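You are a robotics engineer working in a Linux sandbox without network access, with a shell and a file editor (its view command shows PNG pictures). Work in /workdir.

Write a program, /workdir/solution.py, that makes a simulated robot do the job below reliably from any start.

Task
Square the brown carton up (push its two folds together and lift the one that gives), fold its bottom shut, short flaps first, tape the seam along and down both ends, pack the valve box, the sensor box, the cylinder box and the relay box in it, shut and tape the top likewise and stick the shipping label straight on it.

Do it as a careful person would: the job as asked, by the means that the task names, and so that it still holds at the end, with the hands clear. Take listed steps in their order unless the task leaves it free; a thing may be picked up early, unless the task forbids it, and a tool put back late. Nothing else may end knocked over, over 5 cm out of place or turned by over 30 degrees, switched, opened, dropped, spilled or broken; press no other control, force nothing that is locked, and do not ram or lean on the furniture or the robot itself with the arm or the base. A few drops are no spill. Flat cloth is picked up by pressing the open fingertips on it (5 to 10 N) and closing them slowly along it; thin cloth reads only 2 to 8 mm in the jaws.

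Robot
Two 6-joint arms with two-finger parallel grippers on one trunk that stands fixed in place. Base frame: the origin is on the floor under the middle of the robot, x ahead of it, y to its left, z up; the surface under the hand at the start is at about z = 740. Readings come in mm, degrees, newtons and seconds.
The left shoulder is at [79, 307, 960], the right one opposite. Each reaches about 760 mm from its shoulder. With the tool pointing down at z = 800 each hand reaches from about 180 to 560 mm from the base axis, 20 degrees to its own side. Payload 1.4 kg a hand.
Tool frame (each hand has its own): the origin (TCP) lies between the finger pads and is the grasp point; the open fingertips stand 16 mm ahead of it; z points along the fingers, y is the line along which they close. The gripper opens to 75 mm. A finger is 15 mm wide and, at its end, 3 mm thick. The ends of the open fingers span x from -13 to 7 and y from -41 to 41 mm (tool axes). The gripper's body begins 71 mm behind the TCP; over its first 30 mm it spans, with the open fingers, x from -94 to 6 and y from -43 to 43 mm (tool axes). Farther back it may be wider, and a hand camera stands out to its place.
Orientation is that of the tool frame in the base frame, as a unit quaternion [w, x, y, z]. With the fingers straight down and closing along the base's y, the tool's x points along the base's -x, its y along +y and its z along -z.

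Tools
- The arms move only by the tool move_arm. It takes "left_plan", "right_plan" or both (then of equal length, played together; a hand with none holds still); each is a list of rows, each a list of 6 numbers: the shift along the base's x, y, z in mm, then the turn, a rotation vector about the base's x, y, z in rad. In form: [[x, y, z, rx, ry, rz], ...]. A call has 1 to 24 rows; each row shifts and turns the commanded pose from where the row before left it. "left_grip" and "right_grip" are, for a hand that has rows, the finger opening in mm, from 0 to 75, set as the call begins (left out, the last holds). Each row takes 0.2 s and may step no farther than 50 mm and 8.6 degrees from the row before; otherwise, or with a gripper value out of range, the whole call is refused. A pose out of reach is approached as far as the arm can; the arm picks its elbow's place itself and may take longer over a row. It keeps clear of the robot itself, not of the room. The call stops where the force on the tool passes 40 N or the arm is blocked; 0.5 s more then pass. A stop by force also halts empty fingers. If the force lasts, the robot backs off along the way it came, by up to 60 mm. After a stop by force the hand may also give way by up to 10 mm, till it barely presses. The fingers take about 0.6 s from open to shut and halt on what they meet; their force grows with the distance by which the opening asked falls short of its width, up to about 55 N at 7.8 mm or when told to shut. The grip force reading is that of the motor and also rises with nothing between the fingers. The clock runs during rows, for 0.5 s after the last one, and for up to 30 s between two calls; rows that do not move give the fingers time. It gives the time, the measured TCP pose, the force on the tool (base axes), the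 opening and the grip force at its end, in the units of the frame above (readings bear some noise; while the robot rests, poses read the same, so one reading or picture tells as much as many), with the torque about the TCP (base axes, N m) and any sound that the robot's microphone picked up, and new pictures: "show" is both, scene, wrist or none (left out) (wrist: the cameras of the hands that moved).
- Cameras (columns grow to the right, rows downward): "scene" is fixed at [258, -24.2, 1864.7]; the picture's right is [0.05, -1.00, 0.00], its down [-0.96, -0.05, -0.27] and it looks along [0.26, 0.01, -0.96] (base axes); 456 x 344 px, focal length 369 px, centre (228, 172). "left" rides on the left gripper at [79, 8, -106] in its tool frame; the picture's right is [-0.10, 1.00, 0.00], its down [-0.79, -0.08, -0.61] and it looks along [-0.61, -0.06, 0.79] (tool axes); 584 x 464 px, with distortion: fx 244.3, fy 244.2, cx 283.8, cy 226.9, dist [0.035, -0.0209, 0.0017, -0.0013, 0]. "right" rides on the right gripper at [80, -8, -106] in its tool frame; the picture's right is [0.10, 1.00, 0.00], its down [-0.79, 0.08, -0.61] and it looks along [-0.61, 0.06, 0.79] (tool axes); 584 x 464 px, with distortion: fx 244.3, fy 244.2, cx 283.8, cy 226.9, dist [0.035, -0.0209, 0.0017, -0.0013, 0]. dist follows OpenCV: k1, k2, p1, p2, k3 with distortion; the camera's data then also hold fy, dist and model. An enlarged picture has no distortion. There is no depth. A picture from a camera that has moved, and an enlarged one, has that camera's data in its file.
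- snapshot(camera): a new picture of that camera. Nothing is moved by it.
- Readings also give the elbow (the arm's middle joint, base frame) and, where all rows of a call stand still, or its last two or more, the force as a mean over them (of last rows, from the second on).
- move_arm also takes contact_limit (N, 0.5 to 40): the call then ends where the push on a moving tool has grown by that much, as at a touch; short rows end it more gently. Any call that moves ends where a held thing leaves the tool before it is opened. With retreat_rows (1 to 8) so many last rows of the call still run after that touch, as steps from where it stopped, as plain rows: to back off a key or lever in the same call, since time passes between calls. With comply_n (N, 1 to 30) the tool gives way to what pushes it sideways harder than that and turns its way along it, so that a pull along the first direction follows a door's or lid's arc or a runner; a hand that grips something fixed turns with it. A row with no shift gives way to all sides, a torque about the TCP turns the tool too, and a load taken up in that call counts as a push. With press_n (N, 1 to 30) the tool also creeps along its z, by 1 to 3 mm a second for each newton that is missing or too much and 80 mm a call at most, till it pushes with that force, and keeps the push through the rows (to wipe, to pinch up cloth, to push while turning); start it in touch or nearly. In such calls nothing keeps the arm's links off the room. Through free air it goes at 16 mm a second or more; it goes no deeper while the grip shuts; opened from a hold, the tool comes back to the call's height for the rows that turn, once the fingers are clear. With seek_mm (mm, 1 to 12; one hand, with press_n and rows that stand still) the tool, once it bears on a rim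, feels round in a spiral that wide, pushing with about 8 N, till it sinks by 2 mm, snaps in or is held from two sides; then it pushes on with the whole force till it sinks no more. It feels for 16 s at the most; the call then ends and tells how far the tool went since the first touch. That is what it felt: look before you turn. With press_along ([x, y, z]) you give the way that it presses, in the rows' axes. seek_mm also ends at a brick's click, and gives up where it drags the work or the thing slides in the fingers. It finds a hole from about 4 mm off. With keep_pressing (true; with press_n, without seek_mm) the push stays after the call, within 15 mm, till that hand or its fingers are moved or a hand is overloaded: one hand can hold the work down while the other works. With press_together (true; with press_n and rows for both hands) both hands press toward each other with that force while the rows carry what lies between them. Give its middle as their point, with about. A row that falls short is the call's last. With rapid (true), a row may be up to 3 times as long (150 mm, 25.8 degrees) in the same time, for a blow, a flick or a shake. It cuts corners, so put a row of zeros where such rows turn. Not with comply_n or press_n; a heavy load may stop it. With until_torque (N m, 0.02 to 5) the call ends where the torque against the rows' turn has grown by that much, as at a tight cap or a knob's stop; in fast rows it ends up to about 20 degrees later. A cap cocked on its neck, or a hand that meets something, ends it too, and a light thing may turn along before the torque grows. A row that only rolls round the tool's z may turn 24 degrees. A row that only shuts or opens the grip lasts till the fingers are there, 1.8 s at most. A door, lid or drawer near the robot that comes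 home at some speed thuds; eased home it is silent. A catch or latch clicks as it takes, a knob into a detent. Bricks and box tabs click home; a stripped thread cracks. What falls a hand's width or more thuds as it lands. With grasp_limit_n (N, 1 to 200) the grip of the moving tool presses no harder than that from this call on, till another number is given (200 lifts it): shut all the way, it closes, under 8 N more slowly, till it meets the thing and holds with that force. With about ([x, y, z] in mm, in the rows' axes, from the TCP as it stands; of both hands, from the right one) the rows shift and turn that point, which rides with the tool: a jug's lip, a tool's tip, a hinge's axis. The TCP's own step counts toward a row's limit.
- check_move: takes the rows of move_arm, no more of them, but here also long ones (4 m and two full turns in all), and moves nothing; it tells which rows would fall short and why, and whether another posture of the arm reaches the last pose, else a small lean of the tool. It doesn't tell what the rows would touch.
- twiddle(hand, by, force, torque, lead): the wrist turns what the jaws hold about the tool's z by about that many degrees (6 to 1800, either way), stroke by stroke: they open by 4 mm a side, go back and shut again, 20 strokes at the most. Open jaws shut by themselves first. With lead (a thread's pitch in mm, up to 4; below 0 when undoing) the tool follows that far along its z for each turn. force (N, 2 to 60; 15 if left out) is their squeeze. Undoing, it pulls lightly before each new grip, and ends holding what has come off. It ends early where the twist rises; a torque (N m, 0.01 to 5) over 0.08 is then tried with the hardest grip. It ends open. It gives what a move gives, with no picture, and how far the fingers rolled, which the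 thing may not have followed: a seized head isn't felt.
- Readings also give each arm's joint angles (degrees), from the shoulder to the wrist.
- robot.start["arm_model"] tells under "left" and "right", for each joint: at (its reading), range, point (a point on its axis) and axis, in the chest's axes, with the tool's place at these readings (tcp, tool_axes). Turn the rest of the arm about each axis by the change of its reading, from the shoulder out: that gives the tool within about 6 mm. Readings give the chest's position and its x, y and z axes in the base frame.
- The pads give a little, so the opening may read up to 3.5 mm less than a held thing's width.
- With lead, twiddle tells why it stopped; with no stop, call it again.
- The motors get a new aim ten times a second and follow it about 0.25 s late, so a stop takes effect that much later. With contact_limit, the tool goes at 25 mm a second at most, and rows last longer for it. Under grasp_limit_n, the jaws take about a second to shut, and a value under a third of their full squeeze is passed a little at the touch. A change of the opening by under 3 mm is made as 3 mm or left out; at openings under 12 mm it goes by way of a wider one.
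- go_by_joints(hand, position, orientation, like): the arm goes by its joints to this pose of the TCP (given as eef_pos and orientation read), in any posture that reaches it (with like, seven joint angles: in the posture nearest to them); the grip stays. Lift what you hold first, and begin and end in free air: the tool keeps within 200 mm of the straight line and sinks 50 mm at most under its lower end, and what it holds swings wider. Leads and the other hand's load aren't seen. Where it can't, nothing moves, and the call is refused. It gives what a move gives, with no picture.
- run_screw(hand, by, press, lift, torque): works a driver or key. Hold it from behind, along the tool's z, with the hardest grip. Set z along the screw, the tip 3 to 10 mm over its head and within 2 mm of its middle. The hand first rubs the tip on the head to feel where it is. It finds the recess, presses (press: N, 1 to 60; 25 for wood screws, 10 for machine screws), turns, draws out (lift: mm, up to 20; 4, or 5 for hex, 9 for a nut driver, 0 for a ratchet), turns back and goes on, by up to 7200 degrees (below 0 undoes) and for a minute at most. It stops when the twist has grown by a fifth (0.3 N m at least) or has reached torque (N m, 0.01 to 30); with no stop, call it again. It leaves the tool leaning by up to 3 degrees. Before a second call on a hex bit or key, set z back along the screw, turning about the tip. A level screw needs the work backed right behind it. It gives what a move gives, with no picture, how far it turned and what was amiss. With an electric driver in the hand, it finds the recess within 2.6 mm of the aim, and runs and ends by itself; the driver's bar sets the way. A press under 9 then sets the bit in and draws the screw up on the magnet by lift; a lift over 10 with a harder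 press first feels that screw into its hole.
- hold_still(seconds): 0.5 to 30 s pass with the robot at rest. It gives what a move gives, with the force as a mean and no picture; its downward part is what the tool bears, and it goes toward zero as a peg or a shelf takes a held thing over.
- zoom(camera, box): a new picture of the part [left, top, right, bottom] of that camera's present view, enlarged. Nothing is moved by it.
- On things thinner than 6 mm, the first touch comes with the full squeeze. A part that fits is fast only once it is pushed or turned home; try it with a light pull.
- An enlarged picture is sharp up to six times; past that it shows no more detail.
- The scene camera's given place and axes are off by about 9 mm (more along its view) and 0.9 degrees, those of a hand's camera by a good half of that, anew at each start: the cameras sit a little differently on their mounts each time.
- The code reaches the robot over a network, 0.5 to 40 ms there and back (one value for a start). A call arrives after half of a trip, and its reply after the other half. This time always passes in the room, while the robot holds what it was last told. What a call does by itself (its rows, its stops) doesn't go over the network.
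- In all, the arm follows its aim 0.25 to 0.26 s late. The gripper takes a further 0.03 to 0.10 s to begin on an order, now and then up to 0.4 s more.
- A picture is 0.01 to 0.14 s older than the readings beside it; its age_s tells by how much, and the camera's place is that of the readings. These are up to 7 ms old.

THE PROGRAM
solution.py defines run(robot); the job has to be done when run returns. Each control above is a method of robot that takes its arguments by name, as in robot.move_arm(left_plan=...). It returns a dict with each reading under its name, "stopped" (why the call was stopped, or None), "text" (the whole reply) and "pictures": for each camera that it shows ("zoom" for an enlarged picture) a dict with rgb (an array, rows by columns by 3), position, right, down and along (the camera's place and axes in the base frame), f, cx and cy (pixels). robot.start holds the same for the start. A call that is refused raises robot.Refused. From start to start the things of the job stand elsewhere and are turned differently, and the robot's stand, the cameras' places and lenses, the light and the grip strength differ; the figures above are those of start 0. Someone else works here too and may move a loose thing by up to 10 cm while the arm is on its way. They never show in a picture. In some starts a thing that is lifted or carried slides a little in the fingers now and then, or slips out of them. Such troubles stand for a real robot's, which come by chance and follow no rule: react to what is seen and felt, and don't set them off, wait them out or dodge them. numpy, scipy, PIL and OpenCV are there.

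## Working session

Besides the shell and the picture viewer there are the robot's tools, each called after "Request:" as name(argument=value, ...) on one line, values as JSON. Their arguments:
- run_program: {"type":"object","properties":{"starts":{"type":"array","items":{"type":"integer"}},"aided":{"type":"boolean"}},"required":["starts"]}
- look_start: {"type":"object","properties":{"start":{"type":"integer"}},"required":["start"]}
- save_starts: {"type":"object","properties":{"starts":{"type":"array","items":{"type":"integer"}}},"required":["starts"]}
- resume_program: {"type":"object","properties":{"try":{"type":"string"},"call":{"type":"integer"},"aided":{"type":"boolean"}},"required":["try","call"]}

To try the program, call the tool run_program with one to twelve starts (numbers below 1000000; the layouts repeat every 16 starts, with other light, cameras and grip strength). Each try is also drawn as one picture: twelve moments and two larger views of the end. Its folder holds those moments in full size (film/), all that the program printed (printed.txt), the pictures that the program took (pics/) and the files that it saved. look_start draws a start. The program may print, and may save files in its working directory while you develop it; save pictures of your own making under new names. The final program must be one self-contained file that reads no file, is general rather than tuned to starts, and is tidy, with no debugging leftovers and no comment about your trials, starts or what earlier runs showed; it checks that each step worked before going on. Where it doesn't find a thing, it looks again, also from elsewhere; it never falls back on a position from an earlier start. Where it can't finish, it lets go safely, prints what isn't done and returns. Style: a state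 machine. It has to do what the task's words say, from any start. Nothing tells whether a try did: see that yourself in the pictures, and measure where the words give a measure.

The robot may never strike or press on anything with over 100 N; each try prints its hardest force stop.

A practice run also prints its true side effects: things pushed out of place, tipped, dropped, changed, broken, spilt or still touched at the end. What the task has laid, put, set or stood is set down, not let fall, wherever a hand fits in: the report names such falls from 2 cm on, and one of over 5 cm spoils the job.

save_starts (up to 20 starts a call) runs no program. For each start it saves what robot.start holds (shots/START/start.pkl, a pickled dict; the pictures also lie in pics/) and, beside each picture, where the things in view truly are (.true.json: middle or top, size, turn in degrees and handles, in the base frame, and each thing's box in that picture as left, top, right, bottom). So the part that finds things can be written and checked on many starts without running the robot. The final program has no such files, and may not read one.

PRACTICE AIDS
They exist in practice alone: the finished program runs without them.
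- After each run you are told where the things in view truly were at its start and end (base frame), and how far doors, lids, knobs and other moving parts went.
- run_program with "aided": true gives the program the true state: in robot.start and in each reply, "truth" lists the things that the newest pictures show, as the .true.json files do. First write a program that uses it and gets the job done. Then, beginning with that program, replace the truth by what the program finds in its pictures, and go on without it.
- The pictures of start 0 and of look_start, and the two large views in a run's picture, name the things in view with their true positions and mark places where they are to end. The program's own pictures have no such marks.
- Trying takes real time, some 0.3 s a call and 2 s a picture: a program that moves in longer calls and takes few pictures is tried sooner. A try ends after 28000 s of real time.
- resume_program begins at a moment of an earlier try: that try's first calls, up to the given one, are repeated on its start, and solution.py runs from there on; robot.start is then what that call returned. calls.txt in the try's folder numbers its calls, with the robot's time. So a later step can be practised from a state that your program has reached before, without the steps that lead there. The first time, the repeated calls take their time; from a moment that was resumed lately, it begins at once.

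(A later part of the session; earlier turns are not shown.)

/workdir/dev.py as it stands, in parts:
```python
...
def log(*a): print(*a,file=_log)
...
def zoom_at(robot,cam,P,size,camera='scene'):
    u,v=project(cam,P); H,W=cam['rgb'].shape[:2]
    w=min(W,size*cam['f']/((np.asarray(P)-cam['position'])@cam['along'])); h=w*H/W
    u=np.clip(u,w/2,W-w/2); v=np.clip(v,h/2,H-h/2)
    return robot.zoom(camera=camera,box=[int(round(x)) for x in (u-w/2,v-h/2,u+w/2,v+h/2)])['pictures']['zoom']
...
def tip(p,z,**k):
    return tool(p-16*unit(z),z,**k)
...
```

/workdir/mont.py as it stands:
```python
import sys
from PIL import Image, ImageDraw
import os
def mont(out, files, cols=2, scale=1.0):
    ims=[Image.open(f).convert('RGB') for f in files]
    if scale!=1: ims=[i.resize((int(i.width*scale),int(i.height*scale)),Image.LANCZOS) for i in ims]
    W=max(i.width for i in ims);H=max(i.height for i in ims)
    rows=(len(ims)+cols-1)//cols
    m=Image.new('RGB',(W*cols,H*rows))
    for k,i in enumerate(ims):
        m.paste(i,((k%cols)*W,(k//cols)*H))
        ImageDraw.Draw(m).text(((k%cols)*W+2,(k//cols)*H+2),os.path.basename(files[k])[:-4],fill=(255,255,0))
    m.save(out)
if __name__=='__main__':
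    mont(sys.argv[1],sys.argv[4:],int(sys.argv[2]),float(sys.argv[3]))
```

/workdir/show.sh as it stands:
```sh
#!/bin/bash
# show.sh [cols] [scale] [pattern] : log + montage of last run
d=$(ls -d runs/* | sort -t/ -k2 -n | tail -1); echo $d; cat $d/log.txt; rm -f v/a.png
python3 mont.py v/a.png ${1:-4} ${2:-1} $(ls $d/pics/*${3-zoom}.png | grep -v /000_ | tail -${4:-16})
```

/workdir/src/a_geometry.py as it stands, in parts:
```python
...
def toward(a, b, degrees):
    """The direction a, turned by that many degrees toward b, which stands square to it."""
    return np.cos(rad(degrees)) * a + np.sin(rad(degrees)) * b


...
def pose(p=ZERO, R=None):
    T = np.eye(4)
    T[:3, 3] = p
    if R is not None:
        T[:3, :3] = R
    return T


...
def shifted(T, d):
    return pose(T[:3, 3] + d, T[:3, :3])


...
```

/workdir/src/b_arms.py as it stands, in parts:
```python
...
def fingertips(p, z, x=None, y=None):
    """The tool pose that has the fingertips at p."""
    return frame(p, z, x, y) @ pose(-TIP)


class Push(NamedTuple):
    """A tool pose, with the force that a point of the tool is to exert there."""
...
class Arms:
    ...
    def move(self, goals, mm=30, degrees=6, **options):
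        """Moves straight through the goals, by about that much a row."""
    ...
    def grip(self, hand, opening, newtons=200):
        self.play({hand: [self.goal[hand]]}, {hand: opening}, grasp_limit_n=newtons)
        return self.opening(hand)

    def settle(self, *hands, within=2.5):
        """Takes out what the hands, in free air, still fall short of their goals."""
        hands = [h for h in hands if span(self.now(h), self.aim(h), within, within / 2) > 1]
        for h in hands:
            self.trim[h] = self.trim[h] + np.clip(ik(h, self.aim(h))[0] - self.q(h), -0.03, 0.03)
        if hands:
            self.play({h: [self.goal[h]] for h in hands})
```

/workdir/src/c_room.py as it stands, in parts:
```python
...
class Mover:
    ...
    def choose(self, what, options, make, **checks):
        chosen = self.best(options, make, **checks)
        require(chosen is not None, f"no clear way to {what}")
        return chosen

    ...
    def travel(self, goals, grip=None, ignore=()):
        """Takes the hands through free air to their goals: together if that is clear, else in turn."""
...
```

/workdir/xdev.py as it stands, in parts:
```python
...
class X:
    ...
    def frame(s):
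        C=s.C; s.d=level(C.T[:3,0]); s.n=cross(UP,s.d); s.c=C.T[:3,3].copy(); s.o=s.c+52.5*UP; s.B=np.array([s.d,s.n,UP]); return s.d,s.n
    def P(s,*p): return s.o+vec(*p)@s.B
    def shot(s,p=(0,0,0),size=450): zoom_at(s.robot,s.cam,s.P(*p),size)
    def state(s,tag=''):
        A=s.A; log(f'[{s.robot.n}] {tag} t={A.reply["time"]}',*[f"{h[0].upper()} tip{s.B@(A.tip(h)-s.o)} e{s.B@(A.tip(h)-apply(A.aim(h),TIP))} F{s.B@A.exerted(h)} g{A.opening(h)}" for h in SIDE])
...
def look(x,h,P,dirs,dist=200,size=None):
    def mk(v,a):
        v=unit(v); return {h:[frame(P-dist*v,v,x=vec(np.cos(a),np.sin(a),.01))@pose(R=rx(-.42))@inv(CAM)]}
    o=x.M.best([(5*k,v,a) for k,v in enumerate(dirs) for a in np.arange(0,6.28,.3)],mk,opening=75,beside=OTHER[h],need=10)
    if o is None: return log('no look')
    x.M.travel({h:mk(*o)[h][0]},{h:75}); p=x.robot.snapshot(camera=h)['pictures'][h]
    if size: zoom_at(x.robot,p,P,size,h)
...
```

```bash
cd /workdir && for r in 046 047 048; do echo "== $r"; cat runs/${r}_start5/solution.py | tail -n +3; echo "-- log"; tail -26 runs/${r}_start5/log.txt | cut -c1-200; done; cat runs/049_start3/log.txt | cut -c1-1200
```

```text
== 046
def run(robot):
    x=X(robot); A,M,C=x.A,x.M,x.C; x.gun_held(); d,n=x.frame()
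    x.measure(); A.goal['right']=Push(A.now('right'),-5*UP,x.at)
    M.travel({'left':frame(vec(420,330,980),vec(.6,-.6,-.6),x=-UP)},{'left':0})
    A.move({'right':[x.G((-10,0,12.5),85,(0,0,-4)),x.G((50,0,12.5),36,(0,0,-4))]},mm=15,degrees=4); x.gun(); x.measure()
    A.move({'right':[x.G((100,0,12.5),36,(0,0,-4))]},mm=12); x.gun()
    def L(s,k,az,lean,xd): return {'left':[fingertips(x.P(s,k,h),toward(-UP,-rz(rad(az))@d,lean),x=(-n,UP,d,-d)[xd]+.01) for h in (30,0)]}
    rest=[np.vstack([M.balls('right',ik('right',x.G(p,th).pose)[0]) for p,th in (((100,0,12),36),((126,0,-60),36),((132,0,-60),58))])]
    room=Room(x.blocks(),touch=('carton',))
    opts=list(itertools.product((80,40,0),(-58,),(-90,-70,-50,-30),(25,40,55),range(4)))
    sl=[M.slack(L(*o),room,0,rest,5) for o in opts]; o=opts[np.argmax(sl)]; log(o,max(sl))
    pre,T=L(*o)['left']; M.travel({'left':pre}); x.state('pre')
    A.move({'left':[T,Push(T,-10*UP)]},mm=15); x.state('hold')
    A.move({'right':[x.G((108,0,12.5),36,(0,0,-2)),x.G((120,0,7),36,(-.7,0,-1))]},mm=6); x.gun()
    A.move({'right':[x.G((126,0,-5),36,(-1,0,0)),x.G((126,0,-12),36,(-2,0,0))]},mm=6); x.gun()
    A.move({'right':[x.G((126,0,-16),36,(-4,0,0)),x.G((126,0,-40),36,(-4,0,0))]},mm=8); x.gun()
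    A.move({'right':[x.G((126,0,-65),36,(-4,0,0))]},mm=8); x.gun(); x.shot((110,0,0),300)
    for th in (44,50,56,62,68,75):
        A.move({'right':x.G((126+max(0,th-49)*.45,0,-65),th,(-4,0,0))},degrees=3); x.gun(th)
        if 'snap' in A.heard: break
    A.move({'right':[x.G((135,0,-65),th),x.G((175,0,-60),th)],'left':[T,pre]}); x.gun()
    M.travel({'left':frame(vec(420,330,980),vec(.6,-.6,-.6),x=-UP)})
    G=pose(vec(469,-496,769),rz(np.radians(10))); T=G@x.H
    T=pose(T[:3,3]-vec(0,0,4),rz(np.radians(14))@T[:3,:3])
    if ik('right',T)[1]<0: T=pose(T[:3,3],rz(np.radians(-28))@T[:3,:3])
    M.travel({'right':shifted(T,50*UP)}); x.thing('red tape gun'); x.state()
    A.move({'right':[T,Push(T,-5*UP,A.weight['right'][1])]},mm=12); x.thing('red tape gun'); x.state()
    A.weight['right']=(0,ZERO); del M.held['right']; A.move({'right':[T,T,T]},grip={'right':60}); x.thing('red tape gun')
    A.move({'right':shifted(T,80*UP)}); x.thing('red tape gun')
    M.travel({'left':fingertips(x.P(190,0,-50),-d-.5*UP,x=-UP)},{'left':75}); x.state(); x.robot.snapshot(camera='left'); x.shot(); C.say()
-- log
   [3] move_arm: heard: rip, rip
[3]  goal [50.   0.  12.5] read [54.2  4.2  2.5] true [58.  -6.3 12.4] F [-1.4 -1.8 -3.9] carton [ 0. -0.  0.]
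   err [ -8.1 -18.   12. ]
[4]  goal [100.   -0.   12.5] read [102.1   1.9  10.7] true [101.5   2.3  12.3] F [-1.5 -1.6 -5.3] carton [ 0. -0.  0.]
(80, -58, -50, 55, 1) 22.631041136322096
[5] pre t=206.7 L tip[ 81.1 -56.   29.3] e[ 1.1  2.  -0.7] F[1.8 0.  0.6] g0.0 R tip[252.4   0.1 141. ] e[ 2.8  1.6 -3.1] F[ 0.4 -3.9 -4.3] g21.8
[6] hold t=208.0 L tip[ 82.  -55.4   9.5] e[2.  2.6 9.5] F[  0.1  -0.1 -10.4] g0.0 R tip[252.4   0.1 141. ] e[ 2.8  1.6 -3.1] F[ 0.4 -3.9 -4.3] g21.8
[7]  goal [120.   0.   7.] read [117.    3.8   8.4] true [117.8   1.9   9.7] F [-1.3 -1.3 -1.8] carton [-0.  1. -0.]
   [8] move_arm: heard: snap, rip
[8]  goal [126.   0. -12.] read [119.    2.3   3. ] true [122.4   1.2   4.7] F [-2.6 -0.8 -2.8] carton [-0.  1. -0.]
[9]  goal [126.   0. -40.] read [117.9  -0.3  -0.1] true [122.   -1.5   5.3] F [-7.  -1.6 -8.7] carton [-0.  1. -0.]
   [10] move_arm: heard: rip
[10]  goal [126.   0. -65.] read [112.9  10.2 -58.2] true [116.8   7.  -55.7] F [-5.8 -2.  -3.9] carton [-7. -9. -0.]
[12] 44 goal [126.  -0. -65.] read [115.3   7.5 -62. ] true [116.5   8.7 -62. ] F [-4.7 -1.9 -2.2] carton [-8. -9. -0.]
[13] 50 goal [126.4  -0.  -65. ] read [117.3   5.2 -61.7] true [117.3   7.6 -64.1] F [-4.9 -2.1 -2.9] carton [-8. -9. -0.]
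   [14] move_arm: heard: snap
[14] 56 goal [129.1  -0.  -65. ] read [117.9   4.3 -61.6] true [117.3   5.9 -65.6] F [-4.4 -2.1 -3. ] carton [-8. -9. -0.]
[15]  goal [175.  -0. -60.] read [177.4   0.6 -59.4] true [171.5   4.3 -63.7] F [-0.9 -1.6 -1.8] carton [-8. -9. -0.]
     red tape gun [453.0, -476.0, 814.0] 27.0 1 [783.0, 845.0]
[19]  t=236.5 L tip[ 334.  -229.9   48.3] e[ 1.7  3.  -3.6] F[-0.7 -0.2 -0.9] g0.0 R tip[-337.8  278.7 -122.1] e[0.5 1.3 1.2] F[-0.6 -1.  -2. ] g21.8
     red tape gun [456.0, -478.0, 770.0] 27.0 1 [739.0, 800.0]
[20]  t=238.3 L tip[ 334.1 -229.4   47.7] e[ 1.8  3.4 -4.2] F[-0.7 -0.2 -0.8] g0.0 R tip[-339.9  279.2 -168.2] e[-1.6  1.8  5.1] F[ -1.1  -1.  -10.4] g21.8
     red tape gun [455.0, -478.0, 769.0] 27.0 0 [740.0, 798.0]
     red tape gun [455.0, -478.0, 769.0] 27.0 0 [740.0, 798.0]
[23]  t=242.2 L tip[192.6   0.9 -51. ] e[ 2.6  0.9 -1. ] F[-3.5 -0.2 -2.8] g75.0 R tip[-335.9  279.   -94.2] e[ 2.5  1.6 -1. ] F[-0.5 -0.6 -0.9] g59.8
[25]  carton [450. -86. 866.] yaw 132 cant 0 roll 180 shear 88 bb=90 fb=90 lb=99 rb=92
== 047
def run(robot):
    x=X(robot); A,M,C=x.A,x.M,x.C; d,n=x.frame()
    G=pose(vec(455,-478,769),rz(rad(27)))
    B=x.blocks; M.blocks=lambda: B()+[('gun',G,vec(154,63,29)),('card',pose((900,-300,740)),vec(190,300,350))]
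    look(x,'right',apply(G,vec(120,-30,0)),[-UP,vec(.2,0,-1),vec(.4,-.1,-1)],200,170)
    look(x,'right',x.P(-113,0,-25),[d-UP,d-UP-.5*n,d-UP-n,d-2*UP-n],180,200)
    carry(x,vec(445,-130),115,np.pi/2)
    carry(x,vec(430,-190),100,np.pi/2); x.shot()
-- log
resumed 7.199999999999903 /workdir/runs/046_start5/aims.pkl
[1]  carton [450. -86. 866.] yaw 132 cant 0 roll -180 shear 88 bb=90 fb=90 lb=99 rb=92
[7]  carton [450. -86. 866.] yaw 132 cant -0 roll -180 shear 88 bb=90 fb=90 lb=99 rb=92
left [20, 60, -1] 28.387044245855442
right [72, 0, 1] 15.718220476614286
[8]  t=251.9 L tip[140.6  -4.3 -65.6] e[ 0.6  1.8 -2.5] F[-2.2 -0.8 -0.5] g49.9 R tip[-139.2   -0.5  -51.6] e[2.9 1.6 0.9] F[-0.1  0.2  3.3] g49.8
[9] (1,) t=252.8 L tip[112.5  -0.1 -51.7] e[-5.4  6.1 11.4] F[-7.3 -1.1 -1.4] g49.9 R tip[-111.9    1.5  -57.1] e[ 8.3  3.6 -4.6] F[ 6.  -0.3  3. ] g49.8
[9]  carton [455. -78. 866.] yaw 136 cant -0 roll -180 shear 88 bb=90 fb=90 lb=99 rb=92
[10] (2, 3, 4, 5) t=255.3 L tip[101.1   4.7 -31.4] e[-1.2  2.3 -0.1] F[-2.7  0.1  1.4] g49.9 R tip[-126.6   32.2  -16.5] e[ 7.3 -0.   4.7] F[ 5.1 -2.   0.2] g49.8
[10]  carton [ 446. -106.  885.] yaw 127 cant 0 roll -136 shear 88 bb=90 fb=90 lb=99 rb=92
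[11] (6, 7, 8) t=257.7 L tip[ 86.6  12.1 -94.2] e[ 0.2  3.1 -2.2] F[-5.2  1.1 -1. ] g49.9 R tip[-140.3   64.8  -84.6] e[ 4.4 -2.4  3.4] F[ 6.  -1.6 -0.4] g49.8
[11]  carton [ 435. -134.  823.] yaw 119 cant 2 roll -91 shear 88 bb=90 fb=90 lb=97 rb=92
[13] (9,) t=258.4 L tip[  85.2   12.1 -103. ] e[-1.2  3.   8. ] F[-6.1  1.3 -2.7] g50.1 R tip[-142.5   62.9 -102.9] e[ 2.2 -4.2  4.1] F[ 6.3 -1.2 -0.2] g49.8
[13]  carton [ 435. -136.  818.] yaw 118 cant -0 roll -90 shear 88 bb=90 fb=90 lb=97 rb=91
[14]  carton [ 435. -136.  818.] yaw 118 cant -0 roll -90 shear 88 bb=90 fb=90 lb=97 rb=91
[14]  carton [ 435. -136.  818.] yaw 118 cant -0 roll -90 shear 88 bb=90 fb=90 lb=97 rb=91
left [28, 60, -1] 13.262886967062162
== 048
def run(robot):
    x=X(robot); A,M,C=x.A,x.M,x.C; x.gun_held(); d,n=x.frame()
    x.measure(); A.goal['right']=Push(A.now('right'),-5*UP,x.at)
    M.travel({'left':frame(vec(420,330,980),vec(.6,-.6,-.6),x=-UP)},{'left':0})
    def go(*w,**k): A.move({'right':[x.G((s,0,z),th,(fs,0,fz)) for s,z,th,fs,fz in w]},**{'mm':12,'degrees':4,**k}); return x.gun()
    go((-14,12.5,85,0,-7),(-5,12.5,36,0,-7)); x.measure()
    go((0,12.5,36,0,-7))
    go((0,22,36,0,0),(25,22,36,0,0)); go((25,12.5,36,0,-7)); go((35,12.5,36,0,-7)); x.shot((30,0,0),300)
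    go((35,22,36,0,0),(75,22,36,0,0)); go((75,12.5,36,0,-7)); go((95,12.5,36,0,-7)); x.shot((30,0,0),300)
    def L(s,k,az,lean,xd): return {'left':[fingertips(x.P(s,k,h),toward(-UP,-rz(rad(az))@d,lean),x=(-n,UP,d,-d)[xd]+.01) for h in (30,0)]}
    pre,T=L(80,-58,-50,55,1)['left']; M.travel({'left':pre})
    A.move({'left':[T,Push(T,-16*UP+3*d)]},mm=15); x.state('hold')
    go((116,8.5,36,0,-6))
    go((122,0,36,-1.5,-5)); go((126,-12,36,-3,-3.5)); go((126,-30,36,-5,-1.5)); go((126,-50,36,-5,0)); go((126,-78,36,-5,0)); x.shot((110,0,0),300)
    for th in (50,56,62,68,75):
        go((126+max(0,th-49)*.45,-78,th,-4,0))
        if 'snap' in A.heard: break
    A.move({'right':[x.G((135,0,-78),th),x.G((175,0,-60),th)],'left':[T,pre]}); x.gun()
    M.travel({'left':frame(vec(420,330,980),vec(.6,-.6,-.6),x=-UP)})
    G=pose(vec(469,-496,769),rz(np.radians(10))); T=G@x.H
    T=pose(T[:3,3]-vec(0,30,4),rz(np.radians(14))@T[:3,:3])
    if ik('right',T)[1]<0: T=pose(T[:3,3],rz(np.radians(-28))@T[:3,:3])
    M.travel({'right':shifted(T,50*UP)})
    A.move({'right':[T,Push(T,-5*UP,A.weight['right'][1])]},mm=12)
    A.weight['right']=(0,ZERO); del M.held['right']; A.move({'right':[T,T,T]},grip={'right':60})
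    A.move({'right':shifted(T,80*UP)}); x.thing('red tape gun'); t=x.robot.truth['red tape gun']
    B=x.blocks; M.blocks=lambda: B()+gun_blocks(pose(t['centre'],rz(rad(t['yaw']))))+[('card',pose((900,-300,740)),vec(190,300,350))]
    M.travel({'left':fingertips(x.P(190,0,0),-d-1.2*UP,x=-UP)},{'left':75}); x.robot.snapshot(camera='left'); x.shot(); C.say()
    carry(x,vec(445,-130),115,np.pi/2)
    carry(x,vec(430,-190),100,np.pi/2); x.shot()
-- log
[27]  goal [175.  -0. -60.] read [177.5   4.7 -62.5] true [166.9  11.9 -73.4] F [-0.6 -3.2 -4. ] carton [-21. -14.  -0.]
   [29] move_arm: heard: snap
     red tape gun [452.0, -506.0, 769.0] 28.0 0 [740.0, 798.0]
[37]  carton [462. -94. 866.] yaw 135 cant -0 roll 180 shear 88 bb=90 fb=90 lb=99 rb=92
[37]  carton [462. -94. 866.] yaw 135 cant -0 roll 180 shear 88 bb=90 fb=90 lb=99 rb=92
left [20, 60, -1, 1] 28.29233588140027
right [72, 0, 1, 1] 23.381883463014475
[38]  t=250.9 L tip[143.4  -3.9 -68.1] e[ 3.5  2.2 -5. ] F[-2.6 -1.  -1.3] g49.9 R tip[-140.2   -2.7  -52.1] e[ 2.  -0.6  0.4] F[-0.2  0.8  2. ] g0.0
[39] (1,) t=251.8 L tip[112.2   2.6 -54.2] e[-5.7  8.8  8.8] F[-8.  -1.5 -1.5] g49.9 R tip[-111.2   -0.4  -51.2] e[8.9 1.8 1.3] F[5.7 0.2 3.7] g0.0
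[39]  carton [465. -87. 866.] yaw 139 cant 0 roll -180 shear 88 bb=90 fb=90 lb=99 rb=92
[40] (2, 3, 4, 5, 6, 7, 8) t=256.2 L tip[101.9  12.4 -95. ] e[ 1.3  5.4 -3.1] F[-4.6  0.5  0.5] g49.9 R tip[-122.9   72.7  -83.6] e[ 4.  -5.5  4.5] F[ 5.7 -1.4  0. ] g0.0
[40]  carton [ 439. -132.  820.] yaw 121 cant 1 roll -90 shear 88 bb=90 fb=90 lb=97 rb=91
[41] (9,) t=256.9 L tip[  99.8   13.4 -100.8] e[-0.7  6.4 10.2] F[-5.2  0.5 -1.8] g49.8 R tip[-126.    73.3 -103.2] e[ 0.9 -4.9  3.8] F[ 6.1 -1.5  0.5] g0.0
[41]  carton [ 437. -136.  818.] yaw 119 cant -0 roll -90 shear 88 bb=90 fb=90 lb=97 rb=91
[42]  carton [ 436. -136.  818.] yaw 119 cant 0 roll -90 shear 88 bb=90 fb=90 lb=97 rb=91
[42]  carton [ 436. -136.  818.] yaw 119 cant 0 roll -90 shear 88 bb=90 fb=90 lb=97 rb=91
left [28, 60, -1, 1] 13.406994016131545
right [72, 10, 1, 1] 10.200543376183305
[44]  t=266.4 L tip[142.5  -2.6 -64.5] e[ 0.9  3.2 -2. ] F[-2.3 -1.3 -1.5] g49.9 R tip[-142.     0.4  -50.7] e[0.1 2.6 2.2] F[ 0.1 -1.9  1.5] g0.0
[45] (1,) t=267.3 L tip[110.5  -0.9 -48. ] e[-9.1  4.8 14.5] F[-10.9  -2.4  -4.3] g49.9 R tip[-116.9    1.7  -50.8] e[3.3 3.8 2. ] F[ 6.7 -3.   1.5] g0.0
[45]  carton [ 440. -135.  818.] yaw 121 cant -0 roll -90 shear 88 bb=90 fb=90 lb=97 rb=91
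[46] (2, 3, 4, 5, 6, 7, 8) t=271.6 L tip[ 72.5   8.7 -73.4] e[ 0.6  6.5 -4.2] F[-4.6  1.   0.2] g49.9 R tip[-157.1   67.   -63. ] e[ 0.9 -4.2  2.6] F[ 6.3 -1.7 -0.2] g0.0
[46]  carton [ 412. -194.  794.] yaw 102 cant 0 roll -0 shear 88 bb=90 fb=90 lb=96 rb=91
[47] (9,) t=272.3 L tip[ 70.6   7.1 -76.1] e[-1.2  4.9 12.2] F[-5.4  1.6 -3. ] g49.8 R tip[-158.    67.9  -82.7] e[ 0.  -3.3  1.9] F[ 6.3 -1.8  0.3] g0.0
[47]  carton [ 410. -196.  793.] yaw 101 cant -0 roll -0 shear 88 bb=90 fb=90 lb=96 rb=91
[48]  carton [ 410. -196.  792.] yaw 101 cant 0 roll 0 shear 88 bb=90 fb=90 lb=96 rb=91
{'name': 'red tape gun', 'centre': [419.0, -496.0, 769.0], 'size': [307.0, 125.0, 58.0], 'yaw': 10.0, 'tilt': 0, 'foot_top_z': [740.0, 798.0], 'handles': [[330.0, -529.0, 769.0]]} {'name': 'label feeder', 'centre': [597.0, 117.0, 777.0], 'size': [120.0, 118.0, 75.0], 'yaw': -93.0, 'tilt': 0, 'foot_top_z': [740.0, 815.0]} {'name': 'brown carton', 'centre': [312.0, -94.0, 742.0], 'size': [220.0, 101.0, 4.0], 'yaw': -59.0, 'tilt': 0, 'foot_top_z': [740.0, 743.0]} ['cylinder box', 'label feeder', 'red tape gun', 'relay box', 'sensor box', 'shipping label', 'valve box']
```

View /workdir/runs/048_start5/film.png

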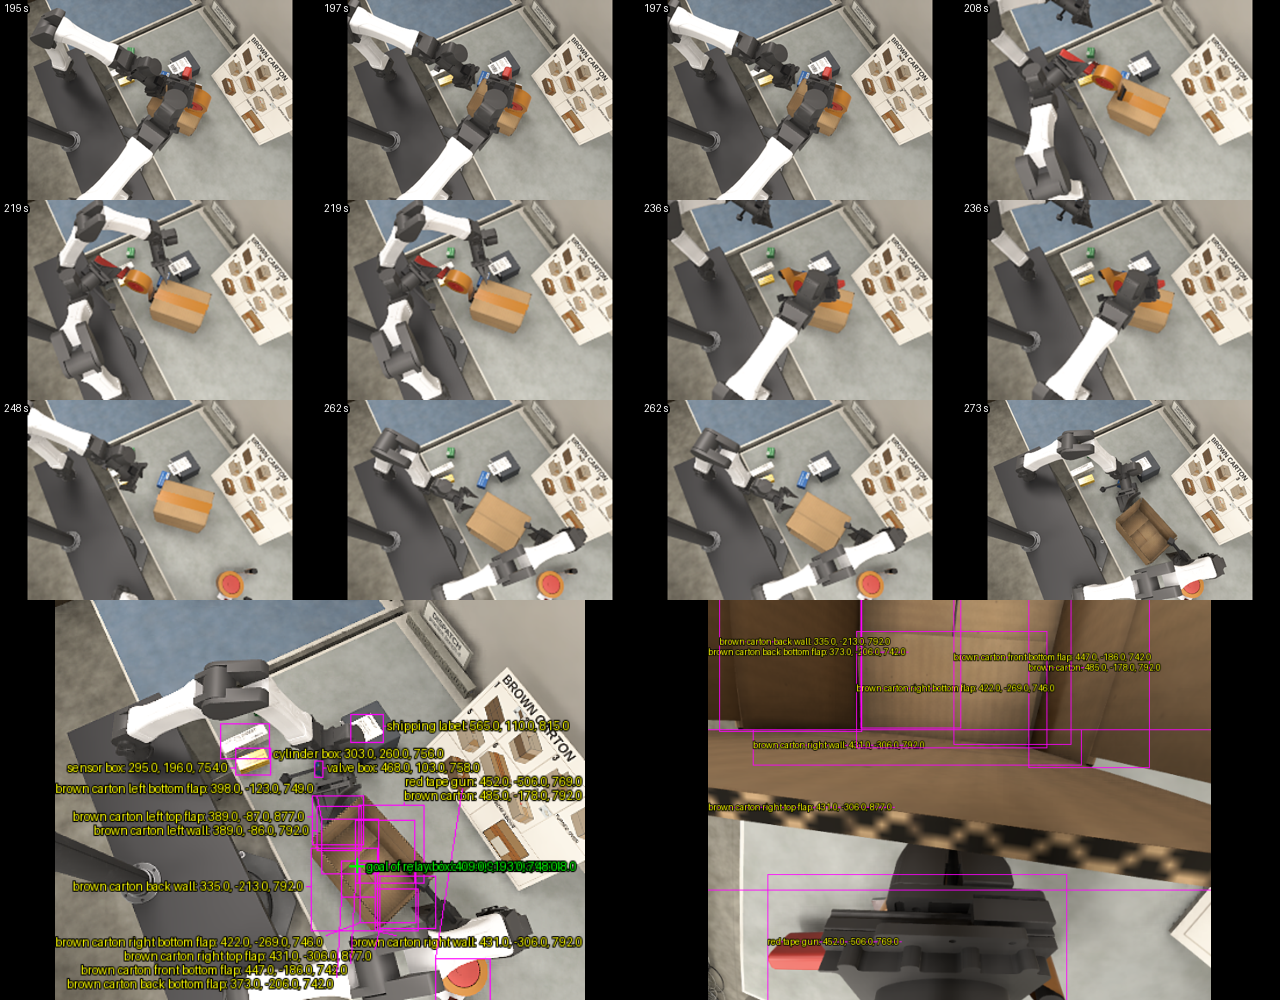

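```bash
cd /workdir && cat laymap.py; python3 - <<'E'
import pickle
L=pickle.load(open('layouts.pkl','rb'))
for k in sorted(L):
    T=L[k]
    if isinstance(T,list): T={t['name']:t for t in T}
    print(k,*[f"{n[:5]}({T[n]['centre'][0]:.0f},{T[n]['centre'][1]:.0f},{T[n]['yaw']:.0f})" for n in ('brown carton','valve box','sensor box','cylinder box','relay box','shipping label') if n in T])
E
python3 laymap.py; ls -t v | head -5; ls shots | head -50 | tr '\n' ' '
```

```text
import json,glob,numpy as np,cv2,pickle
S=.36
def px(x,y): return (int((500-y)*S),int((900-x)*S))
tiles=[]; ALL={}
for n in range(16):
    th={}
    for f in glob.glob(f'shots/{n}/**/*.true.json',recursive=True):
        for t in json.load(open(f))['things']: th[t['name']]=t
    ALL[n]=th
    cam=pickle.load(open(f'shots/{n}/start.pkl','rb'))['pictures']['scene']
    v,u=np.mgrid[:int(780*S),:int(1300*S)]; P=np.dstack([900-v/S,500-u/S,740+0*u])-cam['position']; z=P@cam['along']
    im=cv2.remap(np.ascontiguousarray(cam['rgb'][...,::-1]),(cam['cx']+cam['f']*(P@cam['right'])/z).astype('f4'),(cam['cy']+cam['f']*(P@cam['down'])/z).astype('f4'),cv2.INTER_LINEAR)
    ov=im.copy()
    for x in range(200,900,100): cv2.line(ov,px(x,500),px(x,-800),(255,)*3 if x!=400 else (0,255,255))
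    for y in range(-700,500,100): cv2.line(ov,px(100,y),px(900,y),(255,)*3 if y else (0,255,255))
    im=cv2.addWeighted(im,.65,ov,.35,0)
    cv2.putText(im,str(n),(5,20),0,.7,(0,255,255),2)
    tiles.append(im); print(n,th.get('red tape gun',{}).get('centre'),th.get('label feeder',{}).get('centre'),th.get('shipping label',{}).get('centre'),np.round(cam['position']))
cv2.imwrite('v/a.png',np.vstack([np.hstack(tiles[i:i+4]) for i in range(0,16,4)]))
pickle.dump(ALL,open('layouts.pkl','wb'))
0 brown(520,-255,-90) valve(570,-93,-175) senso(627,161,123) cylin(505,33,67) relay(389,53,-84) shipp(665,-40,-90)
1 brown(520,-205,-90) valve(457,202,-145) senso(409,15,-85) cylin(610,170,90) relay(574,-47,66) shipp(665,10,-90)
2 brown(520,-205,-90) valve(633,165,-150) senso(423,197,-33) cylin(495,81,106) relay(550,277,53) shipp(665,10,-90)
3 brown(312,-94,-59) valve(440,136,-11) senso(572,311,60) cylin(297,167,171) relay(479,249,60) shipp(566,118,-93)
4 brown(497,-312,-100) valve(637,125,-9) senso(434,-104,175) cylin(419,43,44) relay(402,166,-60) shipp(535,-37,-102)
5 brown(420,-105,-90) valve(462,112,30) senso(295,196,174) cylin(303,260,0) relay(389,335,-121) shipp(565,110,-90)
6 brown(420,-305,-90) valve(594,38,-134) senso(478,-114,33) cylin(332,37,-138) relay(344,-75,-103) shipp(565,-90,-90)
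7 brown(547,-290,-105) valve(527,158,-95) senso(637,-102,167) cylin(498,29,55) relay(664,148,91) shipp(740,-58,-75)
8 brown(520,-205,-90) valve(675,183,-8) senso(573,-12,-66) cylin(459,126,84) relay(384,-9,-151) shipp(665,10,-90)
9 brown(477,-153,-82) valve(434,100,-24) senso(338,-15,172) cylin(312,83,41) relay(551,118,-96) shipp(624,10,-102)
10 brown(560,-212,-106) valve(432,139,-137) senso(579,6,105) cylin(382,-46,-121) relay(477,41,133) shipp(712,-17,-110)
11 brown(431,-118,-95) valve(247,-40,-88) senso(334,163,-155) cylin(325,285,-54) relay(586,253,-60) shipp(450,108,-115)
12 valve(367,-83,2) senso(655,177,-132) cylin(367,45,129) relay(461,177,39) shipp(497,-13,-59)
13 brown(471,-189,-73) valve(549,4,-11) senso(665,247,-51) cylin(437,79,7) relay(439,222,-39) shipp(682,13,-89)
14 brown(470,-205,-90) valve(669,112,172) senso(483,261,2) cylin(391,44,-81) relay(518,183,-68) shipp(615,10,-90)
15 brown(446,-217,-82) valve(375,65,145) senso(361,217,71) cylin(480,123,-97) relay(654,272,-132) shipp(605,66,-87)
0 None None [665.0, -40.0, 815.0] [ 258.  -24. 1865.]
1 None None [665.0, 10.0, 815.0] [ 348. -231. 1875.]
2 None [696.0, 10.0, 777.0] [665.0, 10.0, 815.0] [ 357. -209. 1880.]
3 None [597.0, 117.0, 777.0] [566.0, 118.0, 815.0] [ 190.  -19. 1832.]
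4 None [565.0, -43.0, 777.0] [535.0, -37.0, 815.0] [ 200. -360. 1849.]
5 None [596.0, 110.0, 777.0] [565.0, 110.0, 815.0] [ 239. -316. 1786.]
6 None None [565.0, -90.0, 815.0] [ 185. -200. 1890.]
7 None None [740.0, -58.0, 815.0] [ 429. -766. 1722.]
8 None [696.0, 10.0, 777.0] [665.0, 10.0, 815.0] [ 294.  202. 1846.]
9 None [655.0, 3.0, 777.0] [624.0, 10.0, 815.0] [ -44. -138. 2101.]
10 None None [712.0, -17.0, 815.0] [ 359.  145. 1899.]
11 None [478.0, 95.0, 777.0] [450.0, 108.0, 815.0] [ 119.  -45. 1753.]
12 None [524.0, 3.0, 777.0] [497.0, -13.0, 815.0] [  -60. -1267.  1992.]
13 None [713.0, 14.0, 777.0] [682.0, 13.0, 815.0] [ 309.  128. 1845.]
14 None [646.0, 10.0, 777.0] [615.0, 10.0, 815.0] [ 292. -325. 1838.]
15 None [636.0, 68.0, 777.0] [605.0, 66.0, 815.0] [  31.  110. 2150.]
a.png
b.png
all.png
0 1 10 11 12 13 14 15 2 3 4 5 6 7 8 9 
```

View /workdir/v/a.png

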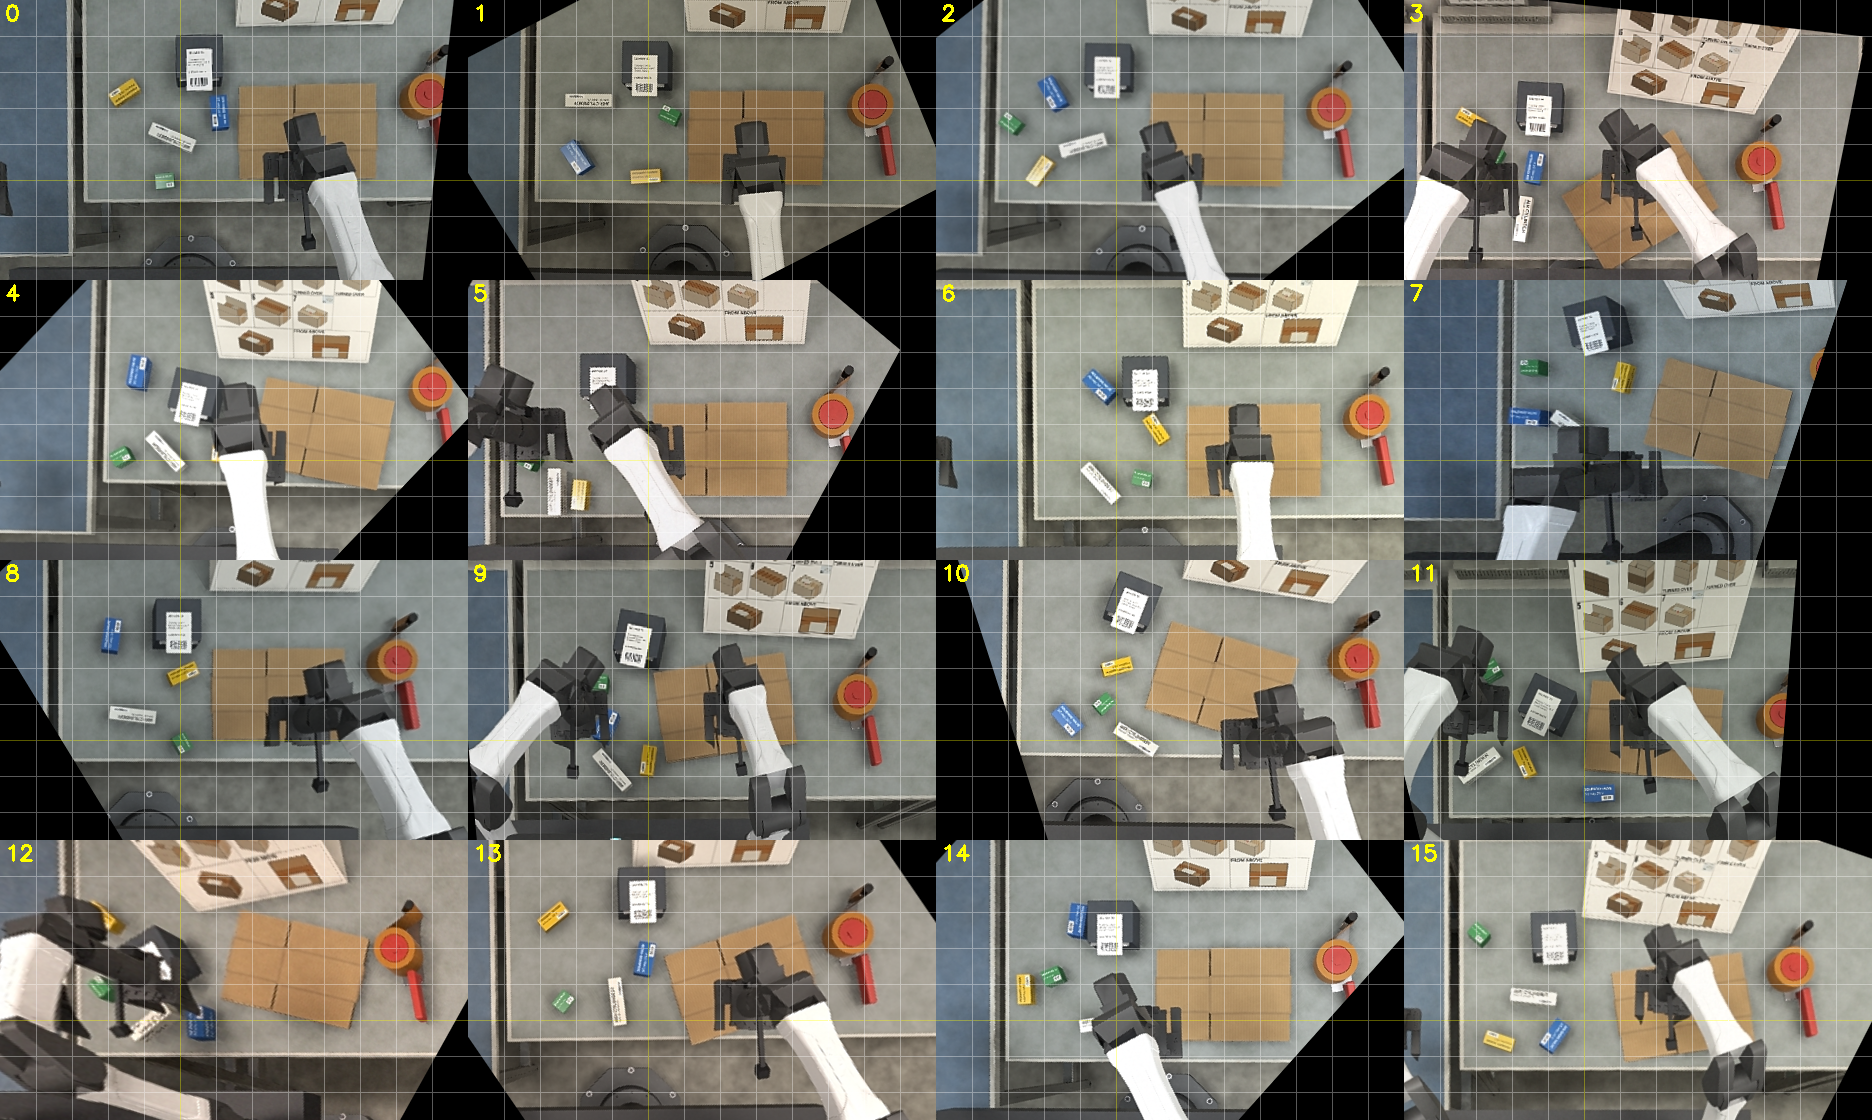

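```bash
cd /workdir && sed -n 178,200p runs/048_start5/calls.txt | cut -c1-100
cat > solution.py <<'E'
import sys; sys.path.insert(0,'/workdir')
from xdev import *
def run(robot):
    x=X(robot); A,M,C=x.A,x.M,x.C; d,n=x.frame(); T=x.robot.truth
    M.travel({'left':frame(vec(330,330,980),vec(.6,-.3,-.6),x=-UP)},{'left':30}); x.robot.snapshot(camera='scene')
    def lab():
        for k,t in T.items():
            if 'label' in k and 'feeder' not in k: log('   ',x.robot.n,t)
    lab(); c=vec(*T['shipping label']['centre']); u=AHEAD
    def mk(inc,sk,s):
        h=rz(rad(sk))@u; G=frame(c-(52-16)*u,toward(h,-UP,inc),y=s*UP)@pose(vec(3,0,0)-TIP)
        return {'left':[shifted(G,-40*h),G]}
    def put(inc,sk,s,z=0,ds=0):
        h=rz(rad(sk))@-d; return frame(x.P(36+ds,42,z),toward(h,-UP,inc),y=s*UP)@pose(vec(3,0,0)-TIP)
    def both(*o): return {'left':mk(*o)['left']+[put(*o,z=6),put(*o,z=50)]}
    o=M.choose('label',[(abs(sk)*.2+abs(inc-15)*.5,inc,sk,s) for inc in (5,10,15,20,25) for sk in (0,-15,15,-30,30) for s in (1,-1)],both,opening=24,touch=('label','carton')); log(o)
    pre,G=mk(*o)['left']; M.travel({'left':pre},{'left':30}); A.settle('left'); x.robot.snapshot(camera='left')
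    try: look(x,'right',c-40*u,[vec(0,1,-.7),vec(.3,1,-1),vec(.5,1,-1.5)],230)
    except Trouble as e: log(e)
    def z(p=None,size=200):
        p=A.tip('left')+30*A.now('left')[:3,2]; zoom_at(x.robot,x.robot.snapshot(camera='right')['pictures']['right'],p,size,'right'); lab()
    A.move({'left':G},mm=10); z(); log(A.grip('left',0)); z()
    A.move({'left':shifted(G,vec(-5,0,15))},mm=8); x.state(); z()
    A.move({'left':shifted(G,vec(-15,0,70))},mm=8); x.state(); z(); x.robot.snapshot(camera='left')
    M.travel({'right':fingertips(x.P(-100,42,60),toward(-UP,d,30)-.3*n,x=n)},{'right':0})
    M.travel({'left':put(*o,z=90)}); A.settle('left'); z()
    for h in (40,20,6): A.move({'left':put(*o,z=h)},mm=8); x.state(h); z()
    R=lambda s,h,F=0,k=42: Push(fingertips(x.P(s,k,h),toward(-UP,d,30)-.3*n,x=n),-F*UP)
    A.move({'right':[R(-30,25),R(-30,3),R(-30,3,7)]},mm=15); x.state('press'); z()
    A.grip('left',12); z()
    A.move({'left':put(*o,z=8,ds=30)},mm=6); x.state(); z()
    A.move({'left':put(*o,z=50,ds=100)},mm=15); x.state(); z()
    A.move({'right':[R(-30,20),R(5,20),R(5,3),R(5,3,7),R(5,20),R(40,20),R(40,3),R(40,3,7),R(40,30),R(-100,60)]},mm=15); lab(); x.shot(size=300)
E
```

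```text
178 242.4 s move_arm
179 244.1 s move_arm
180 245.2 s move_arm
181 246.4 s move_arm
182 248.1 s move_arm
183 248.1 s snapshot
184 248.1 s zoom
185 250.9 s move_arm
186 251.8 s move_arm
187 256.2 s move_arm
188 256.9 s move_arm
189 258.2 s move_arm
190 261.7 s move_arm
191 266.4 s move_arm
192 267.3 s move_arm
193 271.6 s move_arm
194 272.3 s move_arm
195 273.4 s move_arm
196 273.5 s zoom
```

Request:
resume_program(try="048_start5", call=184, aided=true)

```text
start 5: the program crashed; ended at 263 s after 18 calls; force stops 0; side effects: pk label is still touched; picture: runs/050_start5/film.png
truly, at the start (base frame, mm): brown carton middle [420.0, -105.0, 742.0], turned -90.0 degrees; valve box middle [462.0, 112.0, 758.0], turned 30.0 degrees; brown carton inside top [375.0, -105.0, 818.0], turned -90.0 degrees; sensor box middle [295.0, 196.0, 754.0], turned 174.0 degrees; cylinder box middle [303.0, 260.0, 756.0], turned 0.0 degrees; relay box middle [389.0, 335.0, 757.0], turned -121.0 degrees; shipping label middle [565.0, 110.0, 815.0], turned -90.0 degrees; brown carton left bottom flap middle [335.0, -70.0, 748.0], turned to 0.0 degrees (shut 90.0, open 0.0); brown carton front bottom flap middle [331.0, -105.0, 742.0], turned to 0.0 degrees (shut 90.0, open 0.0); brown carton left wall middle [420.0, -70.0, 748.0], turned to 2.0 degrees (shut 90.0, open 0.0); brown carton back bottom flap middle [331.0, -255.0, 751.0], turned to 0.0 degrees (shut 90.0, open 0.0); brown carton left top flap middle [505.0, -70.0, 748.0], turned to 0.0 degrees (shut 90.0, open 0.0); brown carton front top flap middle [509.0, -105.0, 742.0], turned to 0.0 degrees (shut 90.0, open 0.0); brown carton back wall middle [420.0, -255.0, 751.0], turned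 to 178.0 degrees (shut 90.0, open 0.0); label feeder middle [596.0, 110.0, 777.0], turned -90.0 degrees; brown carton back top flap middle [509.0, -255.0, 751.0], turned to 0.0 degrees (shut 90.0, open 0.0)
truly, at the end (base frame, mm): brown carton middle [405.0, -146.0, 866.0], turned -45.0 degrees; valve box middle [468.0, 103.0, 758.0], turned 42.0 degrees; brown carton inside top [459.0, -92.0, 911.0], turned -45.0 degrees; sensor box middle [295.0, 196.0, 754.0], turned 174.0 degrees; cylinder box middle [303.0, 260.0, 756.0], turned 0.0 degrees; relay box middle [389.0, 335.0, 757.0], turned -121.0 degrees; shipping label middle [553.0, 117.0, 832.0], turned -90.0 degrees; brown carton back wall middle [518.0, -42.0, 866.0], turned to 92.5 degrees (shut 90.0, open 0.0); label feeder middle [596.0, 110.0, 777.0], turned -90.0 degrees; brown carton left bottom flap middle [408.0, -42.0, 907.0], turned to 98.9 degrees (shut 90.0, open 0.0); brown carton back bottom flap middle [491.0, -69.0, 917.0], turned to 90.3 degrees (shut 90.0, open 0.0); brown carton left wall middle [383.0, -14.0, 866.0], turned to 87.5 degrees (shut 90.0, open 0.0); brown carton back top flap middle [518.0, -42.0, 778.0], turned to 0.1 degrees (shut 90.0, open 0.0); brown carton left top flap middle [383.0, -15.0, 782.0], turned to 0.9 degrees (shut 90.0, open 0.0); brown carton front bottom flap middle [432.0, -119.0, 917.0], turned to 90.5 degrees (shut 90.0, open 0.0); brown carton right bottom flap middle [515.0, -145.0, 912.0], turned to 92.5 degrees (shut 90.0, open 0.0)
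truly, parts that move: brown carton left bottom flap turns from 90 (shut) to 0 (open) degrees: 0 at the start, 0 to 99 on the way, 98.9 at the end; brown carton front bottom flap turns from 90 (shut) to 0 (open) degrees: 0 at the start, 0 to 90.5 on the way, 90.5 at the end; brown carton left wall turns from 90 (shut) to 0 (open) degrees: 2 at the start, 2 to 87.5 on the way, 87.5 at the end; brown carton back bottom flap turns from 90 (shut) to 0 (open) degrees: 0 at the start, 0 to 90.4 on the way, 90.3 at the end; brown carton left top flap turns from 90 (shut) to 0 (open) degrees: 0 at the start, 0 to 0.9 on the way, 0.9 at the end; brown carton front top flap turns from 90 (shut) to 0 (open) degrees: 0 at the start, 0 to 1.3 on the way, 1.3 at the end; brown carton back wall turns from 90 (shut) to 0 (open) degrees: 178 at the start, 92.5 to 178 on the way, 92.5 at the end; brown carton back top flap turns from 90 (shut) to 0 (open) degrees: 0 at the start, 0 to 0.1 on the way, 0.1 at the end
Traceback (most recent call last):
  File "solution.py", line 24, in run
    A.move({'left':shifted(G,vec(-15,0,70))},mm=8); x.state(); z(); x.robot.snapshot(camera='left')
    ~~~~~~^^^^^^^^^^^^^^^^^^^^^^^^^^^^^^^^^^^^^^^^
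  File "/workdir/src/b_arms.py", line 180, in move
    self.play({h: path[1:] for h, path in paths.items()}, **options)
    ~~~~~~~~~^^^^^^^^^^^^^^^^^^^^^^^^^^^^^^^^^^^^^^^^^^^^^^^^^^^^^^^
  File "/workdir/xdev.py", line 21, in play
    try: Arms.play(s,*a,**k)
         ~~~~~~~~~^^^^^^^^^^
  File "/workdir/src/b_arms.py", line 168, in play
    raise Trouble(f"the arm was stopped ({self.reply['stopped'] or 'out of reach'})")
a_geometry.Trouble: the arm was stopped (out of reach)
```

```bash
cd /workdir && ./show.sh 4 0.8 zoom 16 | cut -c1-250
```

```text
runs/050_start5
resumed 0.7000000000000881 /workdir/runs/048_start5/aims.pkl
[1]  carton [462. -94. 866.] yaw 135 cant -0 roll 180 shear 88 bb=90 fb=90 lb=99 rb=92
    3 {'name': 'shipping label', 'centre': [565.0, 110.0, 815.0], 'size': [64.0, 104.0, 0.0], 'yaw': -90.0, 'tilt': 0, 'foot_top_z': [814.0, 816.0]}
[15, -15, 1]
    11 {'name': 'shipping label', 'centre': [565.0, 110.0, 815.0], 'size': [64.0, 104.0, 0.0], 'yaw': -90.0, 'tilt': 0, 'foot_top_z': [814.0, 816.0]}
0.2
    14 {'name': 'shipping label', 'centre': [565.0, 110.0, 820.0], 'size': [64.0, 104.0, 0.0], 'yaw': -90.0, 'tilt': 1, 'foot_top_z': [815.0, 826.0]}
[15]  t=262.0 L tip[ 100.7 -191.3  -84. ] e[-1.2 -0.7  4.9] F[-0.2 -0.   0.1] g0.2 R tip[ 104.6 -140.5  -18. ] e[-0.1  2.3 -7.9] F[0.3 1.9 2.2] g74.9
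    17 {'name': 'shipping label', 'centre': [560.0, 114.0, 828.0], 'size': [64.0, 104.0, 0.0], 'yaw': -90.0, 'tilt': 16, 'foot_top_z': [815.0, 842.0]}
   [18] move_arm: left hand out of reach, approached as far as the arm can: row 3 (row 3: the arm would meet the other arm; short by 8.0 mm and 0.0 degrees)
```

```bash
cd /workdir && ls runs/050_start5/pics; python3 mont.py v/a.png 3 1 $(ls runs/050_start5/pics/*.png | grep -v /000_ | grep -E "left|zoom|scene" | tail -6)
```

```text
233_zoom.json
233_zoom.png
234_scene.json
234_scene.png
236_scene.json
236_scene.png
239_left.json
239_left.png
241_right.json
241_right.png
243_right.json
243_right.png
244_zoom.json
244_zoom.png
246_right.json
246_right.png
247_zoom.json
247_zoom.png
249_right.json
249_right.png
250_zoom.json
250_zoom.png
```

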